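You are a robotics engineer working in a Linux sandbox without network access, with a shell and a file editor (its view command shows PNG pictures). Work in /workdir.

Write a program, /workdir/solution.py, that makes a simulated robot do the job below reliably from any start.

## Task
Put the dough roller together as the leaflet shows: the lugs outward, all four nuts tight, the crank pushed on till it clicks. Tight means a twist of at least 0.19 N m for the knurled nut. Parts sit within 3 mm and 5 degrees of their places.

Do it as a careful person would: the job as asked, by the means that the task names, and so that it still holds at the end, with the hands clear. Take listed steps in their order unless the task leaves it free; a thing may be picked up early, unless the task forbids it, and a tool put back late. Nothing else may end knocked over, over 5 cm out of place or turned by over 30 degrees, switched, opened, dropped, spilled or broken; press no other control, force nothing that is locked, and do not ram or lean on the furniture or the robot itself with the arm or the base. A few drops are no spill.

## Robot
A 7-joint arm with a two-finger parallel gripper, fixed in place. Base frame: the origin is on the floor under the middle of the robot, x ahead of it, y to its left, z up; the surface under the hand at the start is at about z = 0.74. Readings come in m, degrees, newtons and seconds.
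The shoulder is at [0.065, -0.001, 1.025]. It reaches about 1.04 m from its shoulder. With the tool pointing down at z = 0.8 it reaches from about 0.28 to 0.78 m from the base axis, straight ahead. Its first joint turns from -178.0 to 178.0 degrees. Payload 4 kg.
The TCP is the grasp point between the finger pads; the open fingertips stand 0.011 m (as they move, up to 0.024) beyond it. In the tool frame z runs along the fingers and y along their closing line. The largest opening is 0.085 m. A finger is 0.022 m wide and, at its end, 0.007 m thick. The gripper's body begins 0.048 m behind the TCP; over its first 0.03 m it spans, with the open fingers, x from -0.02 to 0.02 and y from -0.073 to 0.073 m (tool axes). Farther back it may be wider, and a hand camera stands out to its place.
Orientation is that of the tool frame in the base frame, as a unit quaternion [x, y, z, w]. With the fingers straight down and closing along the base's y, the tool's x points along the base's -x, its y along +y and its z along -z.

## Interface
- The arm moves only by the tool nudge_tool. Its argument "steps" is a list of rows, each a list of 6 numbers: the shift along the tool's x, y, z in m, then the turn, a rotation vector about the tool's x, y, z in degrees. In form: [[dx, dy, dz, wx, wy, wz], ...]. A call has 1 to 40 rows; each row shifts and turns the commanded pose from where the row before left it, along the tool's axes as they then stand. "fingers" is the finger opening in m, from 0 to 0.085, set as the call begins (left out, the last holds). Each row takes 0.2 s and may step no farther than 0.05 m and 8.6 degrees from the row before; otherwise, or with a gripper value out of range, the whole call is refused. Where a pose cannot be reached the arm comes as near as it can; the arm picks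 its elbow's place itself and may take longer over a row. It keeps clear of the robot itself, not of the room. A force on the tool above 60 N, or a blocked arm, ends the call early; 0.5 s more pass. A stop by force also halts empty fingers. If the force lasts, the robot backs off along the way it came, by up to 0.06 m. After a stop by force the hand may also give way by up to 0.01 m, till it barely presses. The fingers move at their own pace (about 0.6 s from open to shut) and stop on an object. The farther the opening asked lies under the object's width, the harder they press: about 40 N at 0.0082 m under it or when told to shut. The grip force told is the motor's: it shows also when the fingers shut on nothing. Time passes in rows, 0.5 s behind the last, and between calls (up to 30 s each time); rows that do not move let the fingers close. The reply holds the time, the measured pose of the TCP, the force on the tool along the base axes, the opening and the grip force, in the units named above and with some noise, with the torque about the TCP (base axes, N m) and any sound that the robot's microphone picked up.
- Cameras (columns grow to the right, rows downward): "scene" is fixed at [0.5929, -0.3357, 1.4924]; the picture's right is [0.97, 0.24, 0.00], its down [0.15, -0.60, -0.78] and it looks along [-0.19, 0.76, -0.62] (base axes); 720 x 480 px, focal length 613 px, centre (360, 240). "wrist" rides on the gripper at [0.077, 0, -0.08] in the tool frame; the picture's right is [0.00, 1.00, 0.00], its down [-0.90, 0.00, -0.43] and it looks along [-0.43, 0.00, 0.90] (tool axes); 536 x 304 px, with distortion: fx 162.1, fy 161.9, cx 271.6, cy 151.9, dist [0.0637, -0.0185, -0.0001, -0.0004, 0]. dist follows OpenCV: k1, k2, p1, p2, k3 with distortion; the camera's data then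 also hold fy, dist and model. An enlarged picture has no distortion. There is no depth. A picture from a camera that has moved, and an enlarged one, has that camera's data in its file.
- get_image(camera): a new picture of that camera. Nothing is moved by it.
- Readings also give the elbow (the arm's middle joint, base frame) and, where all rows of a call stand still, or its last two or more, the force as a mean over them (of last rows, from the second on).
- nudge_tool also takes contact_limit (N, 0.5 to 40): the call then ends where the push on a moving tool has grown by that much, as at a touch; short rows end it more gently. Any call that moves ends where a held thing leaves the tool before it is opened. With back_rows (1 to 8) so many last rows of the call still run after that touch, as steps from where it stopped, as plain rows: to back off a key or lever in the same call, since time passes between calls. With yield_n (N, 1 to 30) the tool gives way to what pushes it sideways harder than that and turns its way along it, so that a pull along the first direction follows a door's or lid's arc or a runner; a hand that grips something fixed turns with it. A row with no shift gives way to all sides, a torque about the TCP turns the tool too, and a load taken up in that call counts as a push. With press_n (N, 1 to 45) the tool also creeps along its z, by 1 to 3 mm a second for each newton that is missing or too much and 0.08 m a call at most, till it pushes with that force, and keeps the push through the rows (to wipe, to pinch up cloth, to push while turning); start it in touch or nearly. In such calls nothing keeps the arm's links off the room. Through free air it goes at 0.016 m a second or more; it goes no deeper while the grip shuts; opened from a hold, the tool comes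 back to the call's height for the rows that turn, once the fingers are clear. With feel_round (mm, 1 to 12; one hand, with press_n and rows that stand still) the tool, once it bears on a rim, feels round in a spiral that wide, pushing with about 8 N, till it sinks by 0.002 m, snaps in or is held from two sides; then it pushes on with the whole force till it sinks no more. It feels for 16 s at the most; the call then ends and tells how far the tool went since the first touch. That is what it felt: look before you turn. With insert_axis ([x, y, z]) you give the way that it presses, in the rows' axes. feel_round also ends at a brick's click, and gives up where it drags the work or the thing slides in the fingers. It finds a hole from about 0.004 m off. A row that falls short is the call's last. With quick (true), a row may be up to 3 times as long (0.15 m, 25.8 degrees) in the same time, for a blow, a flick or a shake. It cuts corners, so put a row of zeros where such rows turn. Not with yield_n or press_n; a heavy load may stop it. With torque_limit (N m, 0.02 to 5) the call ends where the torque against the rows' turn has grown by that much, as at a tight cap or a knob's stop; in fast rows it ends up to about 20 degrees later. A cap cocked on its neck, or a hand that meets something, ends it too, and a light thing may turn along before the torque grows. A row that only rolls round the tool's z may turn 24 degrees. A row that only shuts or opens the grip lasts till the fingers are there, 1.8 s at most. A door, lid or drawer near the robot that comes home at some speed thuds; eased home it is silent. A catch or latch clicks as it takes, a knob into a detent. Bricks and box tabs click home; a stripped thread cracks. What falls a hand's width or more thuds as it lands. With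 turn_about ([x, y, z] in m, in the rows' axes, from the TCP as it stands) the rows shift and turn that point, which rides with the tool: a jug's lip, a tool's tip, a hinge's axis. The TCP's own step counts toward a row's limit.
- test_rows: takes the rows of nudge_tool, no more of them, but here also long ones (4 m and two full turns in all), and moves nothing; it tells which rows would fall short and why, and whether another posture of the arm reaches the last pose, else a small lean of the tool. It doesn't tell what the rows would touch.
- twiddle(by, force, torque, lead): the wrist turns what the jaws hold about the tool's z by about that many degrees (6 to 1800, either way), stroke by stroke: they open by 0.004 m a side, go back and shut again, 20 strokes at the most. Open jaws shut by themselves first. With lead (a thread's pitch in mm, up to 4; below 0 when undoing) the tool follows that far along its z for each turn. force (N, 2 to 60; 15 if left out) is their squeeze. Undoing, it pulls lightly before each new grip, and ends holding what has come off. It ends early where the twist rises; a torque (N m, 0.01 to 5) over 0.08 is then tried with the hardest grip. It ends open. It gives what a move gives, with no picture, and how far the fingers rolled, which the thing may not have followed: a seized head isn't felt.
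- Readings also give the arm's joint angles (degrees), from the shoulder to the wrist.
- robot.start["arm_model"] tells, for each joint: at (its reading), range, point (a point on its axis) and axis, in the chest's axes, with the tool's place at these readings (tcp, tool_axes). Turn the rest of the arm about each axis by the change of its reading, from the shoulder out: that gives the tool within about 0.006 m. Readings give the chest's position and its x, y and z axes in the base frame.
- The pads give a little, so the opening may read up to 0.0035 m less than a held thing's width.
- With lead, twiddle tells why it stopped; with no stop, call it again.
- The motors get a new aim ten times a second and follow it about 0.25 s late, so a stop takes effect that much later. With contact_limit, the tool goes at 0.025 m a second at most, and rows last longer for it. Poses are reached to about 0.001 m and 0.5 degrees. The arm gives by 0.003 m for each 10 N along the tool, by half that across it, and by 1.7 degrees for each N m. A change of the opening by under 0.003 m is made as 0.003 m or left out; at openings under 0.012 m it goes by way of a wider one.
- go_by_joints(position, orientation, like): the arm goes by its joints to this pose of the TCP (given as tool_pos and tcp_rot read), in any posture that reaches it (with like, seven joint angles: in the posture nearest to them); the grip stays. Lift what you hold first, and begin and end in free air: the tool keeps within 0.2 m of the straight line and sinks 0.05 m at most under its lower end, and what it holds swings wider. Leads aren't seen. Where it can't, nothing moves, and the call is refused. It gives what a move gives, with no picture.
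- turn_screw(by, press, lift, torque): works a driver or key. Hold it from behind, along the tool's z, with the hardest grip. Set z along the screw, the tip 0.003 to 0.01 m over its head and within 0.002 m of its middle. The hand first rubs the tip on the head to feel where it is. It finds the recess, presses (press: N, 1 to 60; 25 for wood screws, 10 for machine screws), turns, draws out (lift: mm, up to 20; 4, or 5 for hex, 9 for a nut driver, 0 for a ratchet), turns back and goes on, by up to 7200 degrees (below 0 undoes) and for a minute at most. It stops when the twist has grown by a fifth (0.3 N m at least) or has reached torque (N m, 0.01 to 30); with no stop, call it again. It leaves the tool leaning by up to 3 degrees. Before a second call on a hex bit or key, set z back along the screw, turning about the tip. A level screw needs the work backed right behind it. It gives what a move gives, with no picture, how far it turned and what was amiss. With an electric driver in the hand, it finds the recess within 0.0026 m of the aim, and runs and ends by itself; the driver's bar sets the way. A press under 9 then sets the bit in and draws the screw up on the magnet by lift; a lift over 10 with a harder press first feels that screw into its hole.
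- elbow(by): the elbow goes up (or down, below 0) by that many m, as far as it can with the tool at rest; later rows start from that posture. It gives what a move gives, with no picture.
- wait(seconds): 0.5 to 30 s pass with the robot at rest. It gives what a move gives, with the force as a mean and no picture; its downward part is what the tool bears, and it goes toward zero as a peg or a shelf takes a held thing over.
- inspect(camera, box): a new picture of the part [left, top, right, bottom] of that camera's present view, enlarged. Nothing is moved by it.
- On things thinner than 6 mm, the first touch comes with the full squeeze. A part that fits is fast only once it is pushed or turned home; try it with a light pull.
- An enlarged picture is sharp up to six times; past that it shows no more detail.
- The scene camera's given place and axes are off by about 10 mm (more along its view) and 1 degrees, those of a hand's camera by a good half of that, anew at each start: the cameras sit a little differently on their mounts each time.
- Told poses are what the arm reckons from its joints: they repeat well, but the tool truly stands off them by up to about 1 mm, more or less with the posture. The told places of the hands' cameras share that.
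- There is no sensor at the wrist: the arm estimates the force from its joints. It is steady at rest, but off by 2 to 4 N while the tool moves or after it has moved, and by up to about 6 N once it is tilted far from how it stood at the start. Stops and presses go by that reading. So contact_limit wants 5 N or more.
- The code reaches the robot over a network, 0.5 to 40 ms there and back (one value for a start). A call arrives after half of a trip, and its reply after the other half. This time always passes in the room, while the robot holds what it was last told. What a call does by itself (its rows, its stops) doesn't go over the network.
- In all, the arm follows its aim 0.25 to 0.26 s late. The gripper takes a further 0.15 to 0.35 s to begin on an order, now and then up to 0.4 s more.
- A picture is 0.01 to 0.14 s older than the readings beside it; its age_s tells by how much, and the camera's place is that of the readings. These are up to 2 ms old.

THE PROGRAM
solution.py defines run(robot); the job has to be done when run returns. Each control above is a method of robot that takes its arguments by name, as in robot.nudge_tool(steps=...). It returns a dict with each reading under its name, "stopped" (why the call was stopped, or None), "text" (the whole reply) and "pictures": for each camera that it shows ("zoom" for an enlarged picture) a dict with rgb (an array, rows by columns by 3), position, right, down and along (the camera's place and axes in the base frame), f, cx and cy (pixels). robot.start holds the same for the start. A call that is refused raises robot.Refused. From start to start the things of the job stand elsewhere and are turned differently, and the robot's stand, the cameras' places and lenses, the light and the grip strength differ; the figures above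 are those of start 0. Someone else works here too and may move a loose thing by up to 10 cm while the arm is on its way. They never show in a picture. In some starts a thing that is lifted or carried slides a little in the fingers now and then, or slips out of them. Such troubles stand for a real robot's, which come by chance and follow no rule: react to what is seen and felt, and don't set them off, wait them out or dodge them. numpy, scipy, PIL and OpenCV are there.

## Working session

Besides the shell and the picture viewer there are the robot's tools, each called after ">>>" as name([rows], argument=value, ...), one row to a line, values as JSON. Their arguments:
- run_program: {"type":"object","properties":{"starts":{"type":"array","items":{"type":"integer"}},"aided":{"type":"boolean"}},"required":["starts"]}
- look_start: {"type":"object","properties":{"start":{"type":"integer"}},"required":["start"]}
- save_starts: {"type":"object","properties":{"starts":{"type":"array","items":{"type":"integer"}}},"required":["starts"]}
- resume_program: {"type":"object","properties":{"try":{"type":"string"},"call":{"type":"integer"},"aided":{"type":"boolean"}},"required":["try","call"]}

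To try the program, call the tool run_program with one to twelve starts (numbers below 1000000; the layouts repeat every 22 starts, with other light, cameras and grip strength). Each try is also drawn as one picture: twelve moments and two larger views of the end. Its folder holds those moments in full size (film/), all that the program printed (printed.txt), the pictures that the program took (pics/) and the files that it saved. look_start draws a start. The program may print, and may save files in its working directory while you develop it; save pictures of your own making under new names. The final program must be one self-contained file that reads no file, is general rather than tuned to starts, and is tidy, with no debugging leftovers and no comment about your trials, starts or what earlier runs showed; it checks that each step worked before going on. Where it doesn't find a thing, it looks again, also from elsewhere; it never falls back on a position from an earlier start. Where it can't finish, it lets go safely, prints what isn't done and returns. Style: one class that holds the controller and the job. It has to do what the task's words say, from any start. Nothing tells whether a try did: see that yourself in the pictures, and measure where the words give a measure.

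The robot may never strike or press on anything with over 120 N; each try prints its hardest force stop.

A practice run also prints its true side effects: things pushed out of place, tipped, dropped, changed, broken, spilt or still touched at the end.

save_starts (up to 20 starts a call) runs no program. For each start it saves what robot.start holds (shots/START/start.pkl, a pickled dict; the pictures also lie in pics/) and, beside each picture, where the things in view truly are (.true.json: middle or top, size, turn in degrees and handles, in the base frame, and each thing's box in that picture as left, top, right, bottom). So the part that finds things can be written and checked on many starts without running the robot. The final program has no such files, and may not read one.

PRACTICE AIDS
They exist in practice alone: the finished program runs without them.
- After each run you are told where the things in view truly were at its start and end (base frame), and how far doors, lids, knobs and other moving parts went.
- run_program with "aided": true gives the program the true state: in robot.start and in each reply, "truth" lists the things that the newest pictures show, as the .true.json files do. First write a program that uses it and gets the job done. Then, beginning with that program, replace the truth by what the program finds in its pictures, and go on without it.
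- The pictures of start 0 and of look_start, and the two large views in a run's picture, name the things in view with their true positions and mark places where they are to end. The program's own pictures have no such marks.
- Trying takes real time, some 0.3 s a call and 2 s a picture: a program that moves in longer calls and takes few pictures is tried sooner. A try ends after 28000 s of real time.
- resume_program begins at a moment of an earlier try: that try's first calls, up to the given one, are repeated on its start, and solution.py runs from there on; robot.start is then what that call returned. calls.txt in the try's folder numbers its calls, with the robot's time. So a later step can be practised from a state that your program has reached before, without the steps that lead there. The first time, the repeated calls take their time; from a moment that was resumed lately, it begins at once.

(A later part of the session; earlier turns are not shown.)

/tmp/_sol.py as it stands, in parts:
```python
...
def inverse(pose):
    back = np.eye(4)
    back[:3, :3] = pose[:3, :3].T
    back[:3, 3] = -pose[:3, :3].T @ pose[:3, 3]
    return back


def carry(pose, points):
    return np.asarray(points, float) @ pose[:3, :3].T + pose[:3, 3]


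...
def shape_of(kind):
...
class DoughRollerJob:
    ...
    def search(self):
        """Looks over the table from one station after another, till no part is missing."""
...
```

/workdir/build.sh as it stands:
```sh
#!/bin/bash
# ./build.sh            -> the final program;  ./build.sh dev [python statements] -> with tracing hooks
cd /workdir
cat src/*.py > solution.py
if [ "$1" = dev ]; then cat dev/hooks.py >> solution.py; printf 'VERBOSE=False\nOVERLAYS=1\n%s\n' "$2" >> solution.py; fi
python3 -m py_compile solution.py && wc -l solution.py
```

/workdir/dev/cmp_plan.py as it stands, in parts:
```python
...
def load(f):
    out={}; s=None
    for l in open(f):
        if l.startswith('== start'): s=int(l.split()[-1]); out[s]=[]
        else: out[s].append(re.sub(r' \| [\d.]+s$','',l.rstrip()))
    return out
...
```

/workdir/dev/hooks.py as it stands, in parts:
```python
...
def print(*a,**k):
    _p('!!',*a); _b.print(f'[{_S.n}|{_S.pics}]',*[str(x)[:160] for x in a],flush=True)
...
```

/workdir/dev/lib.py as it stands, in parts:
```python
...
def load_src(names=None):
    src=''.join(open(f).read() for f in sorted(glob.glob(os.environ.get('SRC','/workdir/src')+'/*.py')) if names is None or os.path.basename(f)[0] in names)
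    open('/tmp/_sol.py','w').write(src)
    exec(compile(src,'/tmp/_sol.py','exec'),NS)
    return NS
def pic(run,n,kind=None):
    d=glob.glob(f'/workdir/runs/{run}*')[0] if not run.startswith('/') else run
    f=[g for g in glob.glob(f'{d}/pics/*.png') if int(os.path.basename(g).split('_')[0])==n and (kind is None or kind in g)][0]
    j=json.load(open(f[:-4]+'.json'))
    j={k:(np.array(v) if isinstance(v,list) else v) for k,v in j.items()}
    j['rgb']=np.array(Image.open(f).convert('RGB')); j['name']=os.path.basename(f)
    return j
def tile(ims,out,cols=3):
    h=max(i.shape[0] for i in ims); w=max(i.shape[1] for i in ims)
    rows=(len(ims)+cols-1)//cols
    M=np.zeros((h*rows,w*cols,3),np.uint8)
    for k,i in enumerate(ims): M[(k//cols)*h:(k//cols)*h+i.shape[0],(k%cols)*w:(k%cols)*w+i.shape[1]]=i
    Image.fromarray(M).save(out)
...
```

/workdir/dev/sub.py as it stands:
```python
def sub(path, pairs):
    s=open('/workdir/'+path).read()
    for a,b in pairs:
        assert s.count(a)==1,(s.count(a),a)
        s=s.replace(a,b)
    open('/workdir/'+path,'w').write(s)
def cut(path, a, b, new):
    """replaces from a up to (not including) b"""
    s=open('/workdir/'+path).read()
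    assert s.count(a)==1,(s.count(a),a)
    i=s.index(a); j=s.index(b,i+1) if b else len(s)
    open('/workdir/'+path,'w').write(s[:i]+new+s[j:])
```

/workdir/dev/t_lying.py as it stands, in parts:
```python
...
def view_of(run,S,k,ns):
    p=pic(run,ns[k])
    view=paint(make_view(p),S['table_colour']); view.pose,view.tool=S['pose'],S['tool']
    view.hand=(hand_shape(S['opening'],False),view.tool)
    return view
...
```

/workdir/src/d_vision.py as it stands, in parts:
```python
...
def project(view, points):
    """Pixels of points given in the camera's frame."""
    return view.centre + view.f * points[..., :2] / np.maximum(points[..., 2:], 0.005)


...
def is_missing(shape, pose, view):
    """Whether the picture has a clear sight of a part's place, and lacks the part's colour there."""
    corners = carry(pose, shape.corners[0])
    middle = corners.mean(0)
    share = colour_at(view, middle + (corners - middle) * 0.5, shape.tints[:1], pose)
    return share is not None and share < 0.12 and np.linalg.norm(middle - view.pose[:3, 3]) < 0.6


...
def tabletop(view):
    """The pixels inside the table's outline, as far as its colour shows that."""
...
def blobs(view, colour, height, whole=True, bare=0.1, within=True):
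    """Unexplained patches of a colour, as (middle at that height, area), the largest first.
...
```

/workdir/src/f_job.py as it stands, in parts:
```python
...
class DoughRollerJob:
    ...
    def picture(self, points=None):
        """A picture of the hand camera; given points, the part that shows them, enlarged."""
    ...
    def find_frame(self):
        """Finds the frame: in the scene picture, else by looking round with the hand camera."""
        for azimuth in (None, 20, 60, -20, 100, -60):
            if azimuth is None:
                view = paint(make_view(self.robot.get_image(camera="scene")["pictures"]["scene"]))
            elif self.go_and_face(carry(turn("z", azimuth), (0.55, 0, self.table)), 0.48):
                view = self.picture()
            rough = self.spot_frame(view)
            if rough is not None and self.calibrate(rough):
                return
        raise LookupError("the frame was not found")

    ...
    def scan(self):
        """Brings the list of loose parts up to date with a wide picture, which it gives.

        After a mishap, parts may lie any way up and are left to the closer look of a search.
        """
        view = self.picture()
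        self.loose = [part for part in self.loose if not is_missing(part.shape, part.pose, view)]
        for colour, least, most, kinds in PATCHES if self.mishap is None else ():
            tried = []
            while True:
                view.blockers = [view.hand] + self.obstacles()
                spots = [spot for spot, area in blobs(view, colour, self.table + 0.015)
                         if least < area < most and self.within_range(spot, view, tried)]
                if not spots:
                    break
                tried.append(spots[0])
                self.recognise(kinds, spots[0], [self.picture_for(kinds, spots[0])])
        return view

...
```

```bash
cd /workdir && grep -H "recognise" runs/03[0-7]_*/log.txt runs/02[7-9]_*/log.txt | python3 -c "
import sys,re,collections,numpy as np
H=collections.defaultdict(lambda:[0]*16)
for l in sys.stdin:
    m=re.search(r'runs/(\S+)/log.txt:(\[.*?\]) recognise (\d) ([\[(].*?[\])]) (\[.*?\]) (\[\[.*\]\]) -> (.*) [\d.]+s',l)
    if not m: continue
    kinds=eval(m[4]); marks=eval(m[6]); r=eval(m[7])
    mk=marks[list(kinds).index(r[0])][0] if r else max(x[0] for x in marks[:len(kinds)])
    key=(r[0] if r else '/'.join(kinds)[:14],'1' if m[3]=='1' else 'n','found' if r else 'none')
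    H[key][min(15,int(mk*20))]+=1
    if r and r[0]!='nut' and mk<0.56: print(m[1],m[2],m[3],marks,r)
print(' '*36,' '.join('%4.2f'%(i/20) for i in range(16)))
for k in sorted(H): print('%-36s'%(k,),' '.join('%4d'%x for x in H[k]))
"; cat dev/rec_a.txt | cut -c1-300 | tail -5
```

```text
030_start2017 [ 47| 18] 1 [[0.51, 0.5, 0.17], [0.25, 0.2, 0.2]] ('bridge', '[-160.2, -95.9, -0.3] yaw 0.3 tilt 0.1', 'err [-0.8, -1.4, -1.3] yaw -89.8 vs -86.0 tilt 0')
031_start2030 [460|125] 1 [[0.53, 0.5, 0.32]] ('spacer', '[-29.4, -295.4, 0.2] yaw 50.3 tilt 0.1', 'err [-261.3, 144.4, -90.8] yaw -84.5 vs 45.0 tilt 0')
031_start2037 [140| 54] 1 [[0.53, 0.48, 0.47]] ('spacer', '[-4.4, -308.9, -0.2] yaw -57.8 tilt 0.1', 'err [-460.9, 131.4, -0.4] yaw -147.6 vs -152.0 tilt 0')
032_start2039 [ 47| 18] 1 [[0.49, 0.49, 0.24], [0.24, 0.2, 0.19]] ('bridge', '[-160.0, -95.6, -0.1] yaw -179.6 tilt 0.0', 'err [-0.9, -2.3, -0.3] yaw 90.4 vs -86.0 tilt 0')
032_start2044 [ 41| 13] 1 [[0.53, 0.51, 0.25], [0.72, 0.44, 0.28]] ('driving roller', '[-318.8, -57.4, 34.2] yaw -1.3 tilt 0.0', 'err [-1.4, 1.2, -0.1] yaw -91.3 vs 177.0 tilt 90')
037_start2052 [357|101] 1 [[0.47, 0.45, 0.32]] ('spacer', '[-30.1, -290.5, 0.0] yaw -129.1 tilt 0.0', 'err [-259.9, 159.7, -90.5] yaw 96.0 vs 45.0 tilt 0')
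037_start2052 [583|148] 1 [[0.46, 0.41, 0.28]] ('spacer', '[-663.4, -106.8, -0.1] yaw 179.7 tilt 0.0', 'err [324.3, 476.3, -90.4] yaw 44.8 vs 45.0 tilt 0')
037_start3010 [ 40| 12] 1 [[0.53, 0.51, 0.31], [0.71, 0.4, 0.29]] ('driving roller', '[-255.6, -82.9, 34.4] yaw 2.4 tilt 0.0', 'err [-1.9, -0.3, -0.2] yaw -87.8 vs -179.0 tilt 90')
027_start6 [311| 88] 1 [[0.48, 0.45, 0.3]] ('spacer', '[-30.4, -290.4, -0.1] yaw -129.2 tilt 0.0', 'err [-260.3, 160.6, -89.9] yaw 95.9 vs 45.0 tilt 0')
027_start6 [579|147] 1 [[0.46, 0.39, 0.28]] ('spacer', '[-661.1, -107.2, 0.2] yaw 179.3 tilt 0.0', 'err [322.3, 474.7, -89.9] yaw 44.3 vs 45.0 tilt 0')
029_start2008 [338| 89] 1 [[0.53, 0.48, 0.29]] ('spacer', '[-31.8, -288.4, -0.1] yaw -128.5 tilt 0.0', 'err [-258.3, 160.6, -90.6] yaw 96.6 vs 45.0 tilt 0')
029_start2010 [855|199] 1 [[0.46, 0.38, 0.29]] ('spacer', '[38.4, -251.1, -0.1] yaw -134.5 tilt 0.0', 'err [-234.4, -130.3, -90.4] yaw -179.5 vs -45.0 tilt 0')
029_start2012 [ 47| 19] 1 [[0.55, 0.46, 0.22]] ('spacer', '[-1.4, -100.8, 0.1] yaw -77.0 tilt 0.0', 'err [-1.0, 0.8, 0.4] yaw -167.1 vs -167.0 tilt 0')
029_start2015 [161| 65] 1 [[0.46, 0.4, 0.29]] ('spacer', '[-11.6, -299.5, 0.1] yaw -57.9 tilt 0.0', 'err [-468.6, -93.3, -0.6] yaw -148.0 vs 56.0 tilt 0')
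029_start2015 [321|101] 1 [[0.47, 0.44, 0.32]] ('spacer', '[-17.2, -266.0, 0.1] yaw -60.2 tilt 0.0', 'err [-273.3, -93.5, -90.6] yaw -150.3 vs 90.0 tilt 0')
029_start2017 [389|108] 1 [[0.47, 0.44, 0.27]] ('spacer', '[-680.9, 91.3, -0.2] yaw 119.1 tilt 0.1', 'err [100.3, 579.4, -90.5] yaw 29.0 vs 90.0 tilt 0')
                                     0.00 0.05 0.10 0.15 0.20 0.25 0.30 0.35 0.40 0.45 0.50 0.55 0.60 0.65 0.70 0.75
('bridge', '1', 'found')                0    0    0    0    0    0    0    0    0    1    1    6   39   31   23   52
('bridge', 'n', 'found')                0    0    0    0    0    0    0    0    0    0    0    0    1    0    2    8
('bridge/crank', '1', 'none')           0    0    0    0    0    0    0    0    3    0    0    1    0    1    0    0
('bush', '1', 'found')                  0    0    0    0    0    0    0    0    0    0    0    0    2    3   37  114
('bush', '1', 'none')                   2    0    1    0    0    0    0    0    0    1    0    0    0    0    0    0
('bush', 'n', 'found')                  0    0    0    0    0    0    0    0    0    0    0    0    0    3    3   15
('crank', '1', 'found')                 0    0    0    0    0    0    0    0    0    0    0    0    6   11   20   39
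('crank', 'n', 'found')                 0    0    0    0    0    0    0    0    0    0    0    0    0    1    4    3
('crank', 'n', 'none')                  0    0    0    0    0    0    0    2    1    0    0    0    0    0    0    0
('driving roller', '1', 'found')        0    0    0    0    0    0    0    0    0    0    2    3    5    6   35   25
('driving roller', '1', 'none')         0    0    0    1    2  110  204  111   34   17    9    2    0    0    1    1
('idle roller', '1', 'found')           0    0    0    0    0    0    0    0    0    0    0    1   11   34   28    2
('nut', '1', 'found')                   0    0    0    0    0    0    0    0    0   15   36  122   91   23   14   16
('nut', '1', 'none')                   32   53  179   76  114   47    7    2    5    0    1    0    0    0    0    0
('nut', 'n', 'found')                   0    0    0    0    0    0    0    0    0    1    6   15   10    5   11    0
('nut', 'n', 'none')                   17    7   11    5    1    1    4   13    5    1    0    0    0    0    0    0
('pressure block', '1', 'found')        0    0    0    0    0    0    0    0    0    0    0    1   10   30   38   75
('pressure block', 'n', 'found')        0    0    0    0    0    0    0    0    0    0    0    0    0    1    4    7
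('spacer', '1', 'found')                0    0    0    0    0    0    0    0    0    8    3    7    3   21   36   86
('spacer', '1', 'none')                 9   63   53  121  105   59   40   40   19    8    5    3    1    3    1    0
('spacer', 'n', 'found')                0    0    0    0    0    0    0    0    0    0    0    0    1    4    7    6
037_start2054 179 1 ('spacer',) [21.0, -265.0, 15.0] [[0.45, 0.39, 0.3]] OLD None NEW ('spacer', array([  39.5, -260. ,   -0.3]), np.float64(-135.5), np.float64(0.1)) 0.1s
037_start2054 same 48
037_start2055 same 47
037_start2056 same 36
037_start3002 115 3 ['nut'] [-159.0, 45.0, 10.0] [[0.53, 0.53, 0.53]] OLD ('nut', '[-160.5, 44.3, -4.1] yaw 52.4 tilt 2.0', 'err [-0.3, -0.7, -5.0] yaw -37.7 vs 51.0 tilt 180') NEW ('nut', array([-159.8,   44.7,   16.4]), np.float64(-23.0), np.float64(177.3)) 2.0s
```

```bash
cd /workdir && python3 - <<'E'
import sys; sys.path.insert(0,'dev')
from lib import *
ims=[]
for run,ks in (('037_start2052',(146,148)),('037_start2054',(178,179))):
    d='runs/'+run; ns=sorted({int(os.path.basename(g).split('_')[0]) for g in glob.glob(d+'/pics/*.png')})
    for k in ks: ims.append(pic(run,ns[k])['rgb'])
tile(ims,'dev/m.png',2)
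E
grep -n "\[ *[0-9]*|14[5-9]\]" runs/037_start2052/log.txt | cut -c1-200 | head
```

```text
281:[560|145] sight_frame share 0.45 137 x [-0.31, -0.06, 1.15, -0.45, -0.03, -0.57]
282:[560|145] sight_seated nut [0.67, 0.67, 0.68, 0.22, 0.22] ([0.29, 0.01, 4.43], 0.88, 'err [0.4, -0.3, -2.0] yaw -164.9 vs -30.0 tilt 0')
283:[560|145] plan_turning lean 0>165 j4 78 j6 67 j7 80 0.9s
284:[566|145] short 4.36 off [-0.18, 0.04, 4.36] F [-1.1, -0.5, 0.9]
285:[567|145]    . twiddle 0 {'by': 360.0, 'force': 15.0, 'torque': 0.304, 'lead': 1.0} t 1011.5 F [-0.1, -1.6, 0.7] T [0.2, -0.13, 0.1] op 0.0387 0.0 j [-27.0, 39.0, 42.0, 79.0, -26.0, 72.0, -80.0] |
286:[567|145] short 3.26 off [0.31, -0.04, 3.26] F [1.2, 1.1, 0.7]
287:[568|145]    . twiddle 0 {'by': 360.0, 'force': 15.0, 'torque': 0.304, 'lead': 1.0} t 1044.1 F [-0.2, -0.4, -0.2] T [0.07, -0.15, 0.05] op 0.0387 0.1 j [-28.0, 38.0, 39.0, 78.0, -24.0, 72.0, -81.0
288:[568|145] short 2.56 off [0.24, -0.11, 2.56] F [0.4, 0.1, -0.2]
289:[569|145]    . twiddle 0 {'by': 360.0, 'force': 15.0, 'torque': 0.304, 'lead': 1.0} t 1077.3 F [0.1, 0.4, 0.3] T [-0.08, -0.19, -0.04] op 0.0387 0.0 j [-29.0, 38.0, 38.0, 78.0, -24.0, 72.0, -82.0]
290:[569|145] short 1.76 off [1.02, 0.1, 1.76] F [-0.4, -0.2, 0.3]
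```

View /workdir/dev/m.png

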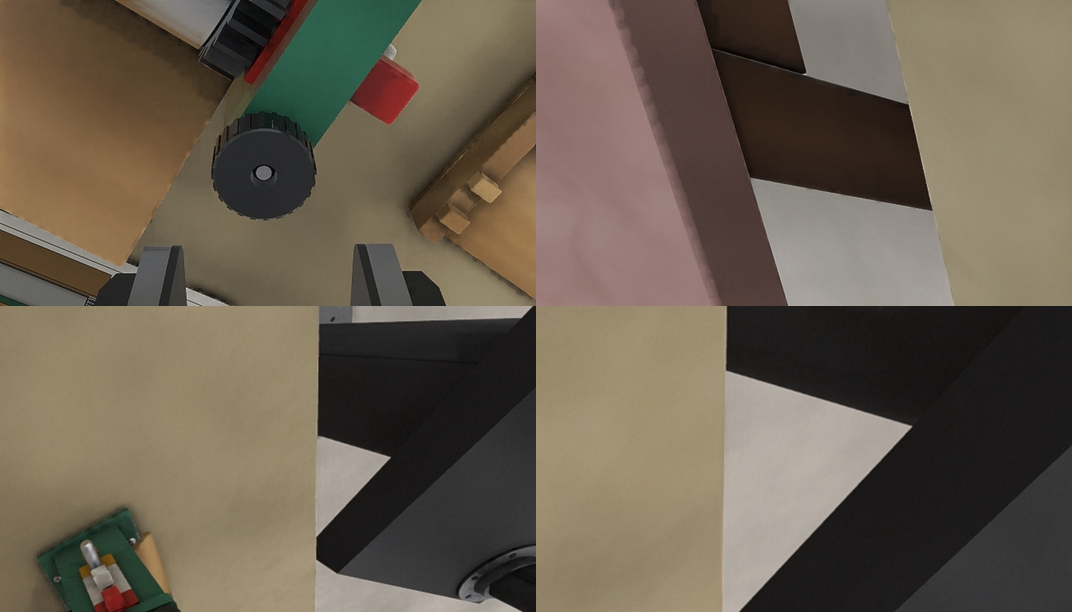

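```bash
cd /workdir && cat > dev/t_clip.py <<'E'
import sys,pickle,time,re,collections; sys.path.insert(0,'/workdir/dev')
from lib import *
globals().update(load_src())
from t_lying import view_of
C=collections.Counter()
for d in sorted(sum((glob.glob('runs/'+p) for p in sys.argv[1:]),[])):
    if not os.path.exists(d+'/states.pkl') or not glob.glob(d+'/pics/*.png'): continue
    run=os.path.basename(d); SS=pickle.load(open(d+'/states.pkl','rb'))
    files={int(os.path.basename(g).split('_')[0]):g for g in glob.glob(d+'/pics/*.png')}; ns=sorted(files); cache={}
    for l in open(d+'/log.txt'):
        m=re.match(r"\[\s*\d+\|\s*(\d+)\] recognise (1) ([\[(].*?[\])]) (\[.*?\]) (\[\[.*\]\]) -> (.*) [\d.]+s",l)
        if not m: continue
        k=int(m[1]); w=k
        while 'wrist' not in files[ns[w]]: w-=1
        kinds,spot=SS[k]['call'][1]; old=eval(m[6])
        if w not in cache:
            v=view_of(run,SS[w],w,ns); cache={w:(v,tabletop(v))}
        v,top=cache[w]; T=SS[k]; v.blockers=[v.hand]+[(shape_of(a),b) for a,b in SS[w]['fixed']+SS[w]['loose']]
        px=project(v,carry(inverse(v.pose),spot)).round().astype(int); inside=bool(top[px[1],px[0]])
        far=old and 'err' in old[2] and np.linalg.norm(eval(re.search(r'\[.*?\]',old[2])[0]))>30
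        label='none' if not old else 'FALSE?' if far else 'true'
        C[(kinds[0],label,inside)]+=1
        if label=='true' and not inside or label=='FALSE?' and inside: print(run,k,w,label,inside,old,flush=True)
for k in sorted(C): print(k,C[k])
E
time python3 dev/t_clip.py '03[0127]_*' '02[79]_*' | cut -c1-200
```

```text
('bridge', 'none', True) 3
('bridge', 'true', True) 199
('bush', 'none', False) 2
('bush', 'none', True) 2
('bush', 'true', True) 136
('driving roller', 'none', False) 254
('driving roller', 'none', True) 209
('driving roller', 'true', True) 132
('nut', 'none', False) 369
('nut', 'none', True) 114
('nut', 'true', True) 266
('pressure block', 'true', True) 134
('spacer', 'FALSE?', False) 12
('spacer', 'none', False) 300
('spacer', 'none', True) 193
('spacer', 'true', True) 132
real	0m28.062s
user	0m25.291s
sys	0m1.016s
```

```bash
cd /workdir && python3 - <<'E'
import sys; sys.path.insert(0,'dev')
from sub import sub
sub('src/f_job.py',[
('''        view = self.picture()
        self.loose = [part for part in self.loose if not is_missing(part.shape, part.pose, view)]
''','''        view = self.picture()
        table = tabletop(view)
        self.loose = [part for part in self.loose if not is_missing(part.shape, part.pose, view)]
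'''),
('''blobs(view, colour, self.table + 0.015)
''','''blobs(view, colour, self.table + 0.015, within=table)
'''),
])
E
tail -4 dev/rec_a.txt | cut -c1-300; (timeout 570 python3 dev/t_rec.py 23 '030_*' '029_*' > dev/rec_c.txt 2>&1 &) ; timeout 570 python3 dev/t_rec.py 23 '031_*' '032_*' > dev/rec_d.txt 2>&1; sleep 3; cat dev/rec_c.txt dev/rec_d.txt | sed 's/np.float64//g' | grep -v "same 0" | cut -c1-330
```

```text
037_start3002 same 40
037_start3009 same 45
037_start3010 17 1 ('bridge', 'crank') [-20.0, -120.0, 15.0] [[0.4, 0.4, 0.23], [0.25, 0.17, 0.02]] OLD None NEW ('bridge', array([ -14.8, -121.6,    0.3]), np.float64(-84.5), np.float64(0.0)) 0.7s
037_start3010 same 38
029_start2002 93 3 ['spacer'] [206.0, 73.0, 22.0] [[0.82, 0.82, 0.82]] OLD ('spacer', '[184.7, 80.5, 12.7] yaw 71.9 tilt 90.0', 'err [-0.2, -0.5, -0.8] yaw 33.7 vs 163.0 tilt 90') NEW ('spacer', array([184.7,  80.5,  12.6]), (88.6), (89.9)) 6.8s
029_start2002 same 4
029_start2010 153 3 ['bridge'] [-304.0, -75.0, 10.0] [[0.88, 0.88, 0.88]] OLD ('bridge', '[-304.7, -74.6, 0.5] yaw -59.3 tilt 2.5', 'err [0.6, 0.0, 0.0] yaw -104.2 vs 76.0 tilt 180') NEW ('bridge', array([-304.7,  -74.6,    0.5]), (120.7), (2.4)) 5.2s
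029_start2010 same 5
029_start2011 same 1
029_start2012 same 1
029_start2013 124 3 ['bridge'] [-194.0, 116.0, 10.0] [[0.82, 0.8, 0.8]] OLD ('bridge', '[-195.5, 116.4, 0.7] yaw 110.3 tilt 1.0', 'err [-0.7, 0.3, -0.2] yaw 65.3 vs -115.0 tilt 0') NEW ('bridge', array([-195.5,  116.5,    0.7]), (-69.7), (0.8)) 5.0s
029_start2013 same 4
029_start2014 103 2 ['bridge'] [9.0, -167.0, 10.0] [[0.74, 0.74, 0.57]] OLD ('bridge', '[7.9, -167.2, 1.0] yaw 99.6 tilt 0.3', 'err [63.9, -19.0, -39.4] yaw 54.5 vs -110.0 tilt 0') NEW ('bridge', array([   7.9, -167.2,    0.9]), (-80.5), (0.3)) 5.9s
029_start2014 same 6
029_start2015 same 2
029_start2016 same 1
031_start2020 same 7
031_start2023 same 2
031_start2030 85 3 ['spacer'] [72.0, -102.0, 14.0] [[0.61, 0.61, 0.57]] OLD ('spacer', '[72.4, -125.7, 11.4] yaw -17.6 tilt 89.8', 'err [2.9, -0.7, -2.5] yaw -154.7 vs 120.0 tilt 90') NEW ('spacer', array([  72.5, -125.6,   11.3]), (-22.6), (89.8)) 9.2s
031_start2030 104 3 ['spacer'] [-4.0, -100.0, 14.0] [[0.65, 0.65, 0.65]] OLD ('spacer', '[19.3, -106.4, 12.3] yaw -59.0 tilt 89.5', 'err [2.0, 0.1, -1.5] yaw 167.3 vs -162.0 tilt 90') NEW ('spacer', array([  19.3, -106.4,   12.3]), (-63.8), (89.6)) 8.9s
031_start2030 same 4
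031_start2032 same 1
031_start2033 same 1
031_start2034 same 2
031_start2038 same 1
032_start2034 same 1
032_start2043 same 2
032_start2045 same 4
032_start2046 same 3
032_start2047 same 1
032_start2048 same 4
```

```bash
cd /workdir && grep "recognise" runs/037_start3010/log.txt | grep "('bridge', '" | cut -c1-220; ./build.sh && awk 'length>120' solution.py; grep -n "import\|open(" solution.py; cp solution.py dev/old/solution_038.py; df -h /workdir | tail -1
```

```text
[ 44| 16] recognise 1 ('bridge', 'crank') [-123.0, -177.0, 15.0] [[0.58, 0.57, 0.2], [0.23, 0.22, 0.16]] -> ('bridge', '[-121.0, -179.3, 0.4] yaw 91.0 tilt 0.0', 'err [0.5, -0.7, -0.2] yaw 0.8 vs -179.0 tilt 0') 0.9s
[ 45| 17] recognise 1 ('bridge', 'crank') [-20.0, -120.0, 15.0] [[0.4, 0.4, 0.23], [0.25, 0.17, 0.02]] -> None 0.9s
[ 53| 22] recognise 1 ('bridge', 'crank') [-9.0, -118.0, 15.0] [[0.75, 0.75, 0.27], [0.24, 0.23, 0.05]] -> ('bridge', '[-15.2, -120.3, 0.0] yaw 95.6 tilt 0.0', 'err [1.2, 0.3, -0.4] yaw 5.4 vs 5.0 tilt 0') 0.8s
[ 54| 23] recognise 1 ('bridge', 'crank') [229.0, 128.0, 15.0] [[0.34, 0.34, 0.24], [0.66, 0.32, 0.29]] -> ('crank', '[210.0, 115.7, 11.8] yaw -7.3 tilt 0.0', 'err [1.3, -1.1, -0.4] yaw -97.5 vs -7.0 tilt 90') 0.8s
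2075 solution.py
7:import re
8:from functools import lru_cache, partial
9:from heapq import heappop, heappush
10:from itertools import product
11:from types import SimpleNamespace as Record
13:import cv2
14:import numpy as np
15:from scipy.spatial import ConvexHull
16:from scipy.spatial.transform import Rotation
/dev/vda        252G  5.7G   76G   7% /
```

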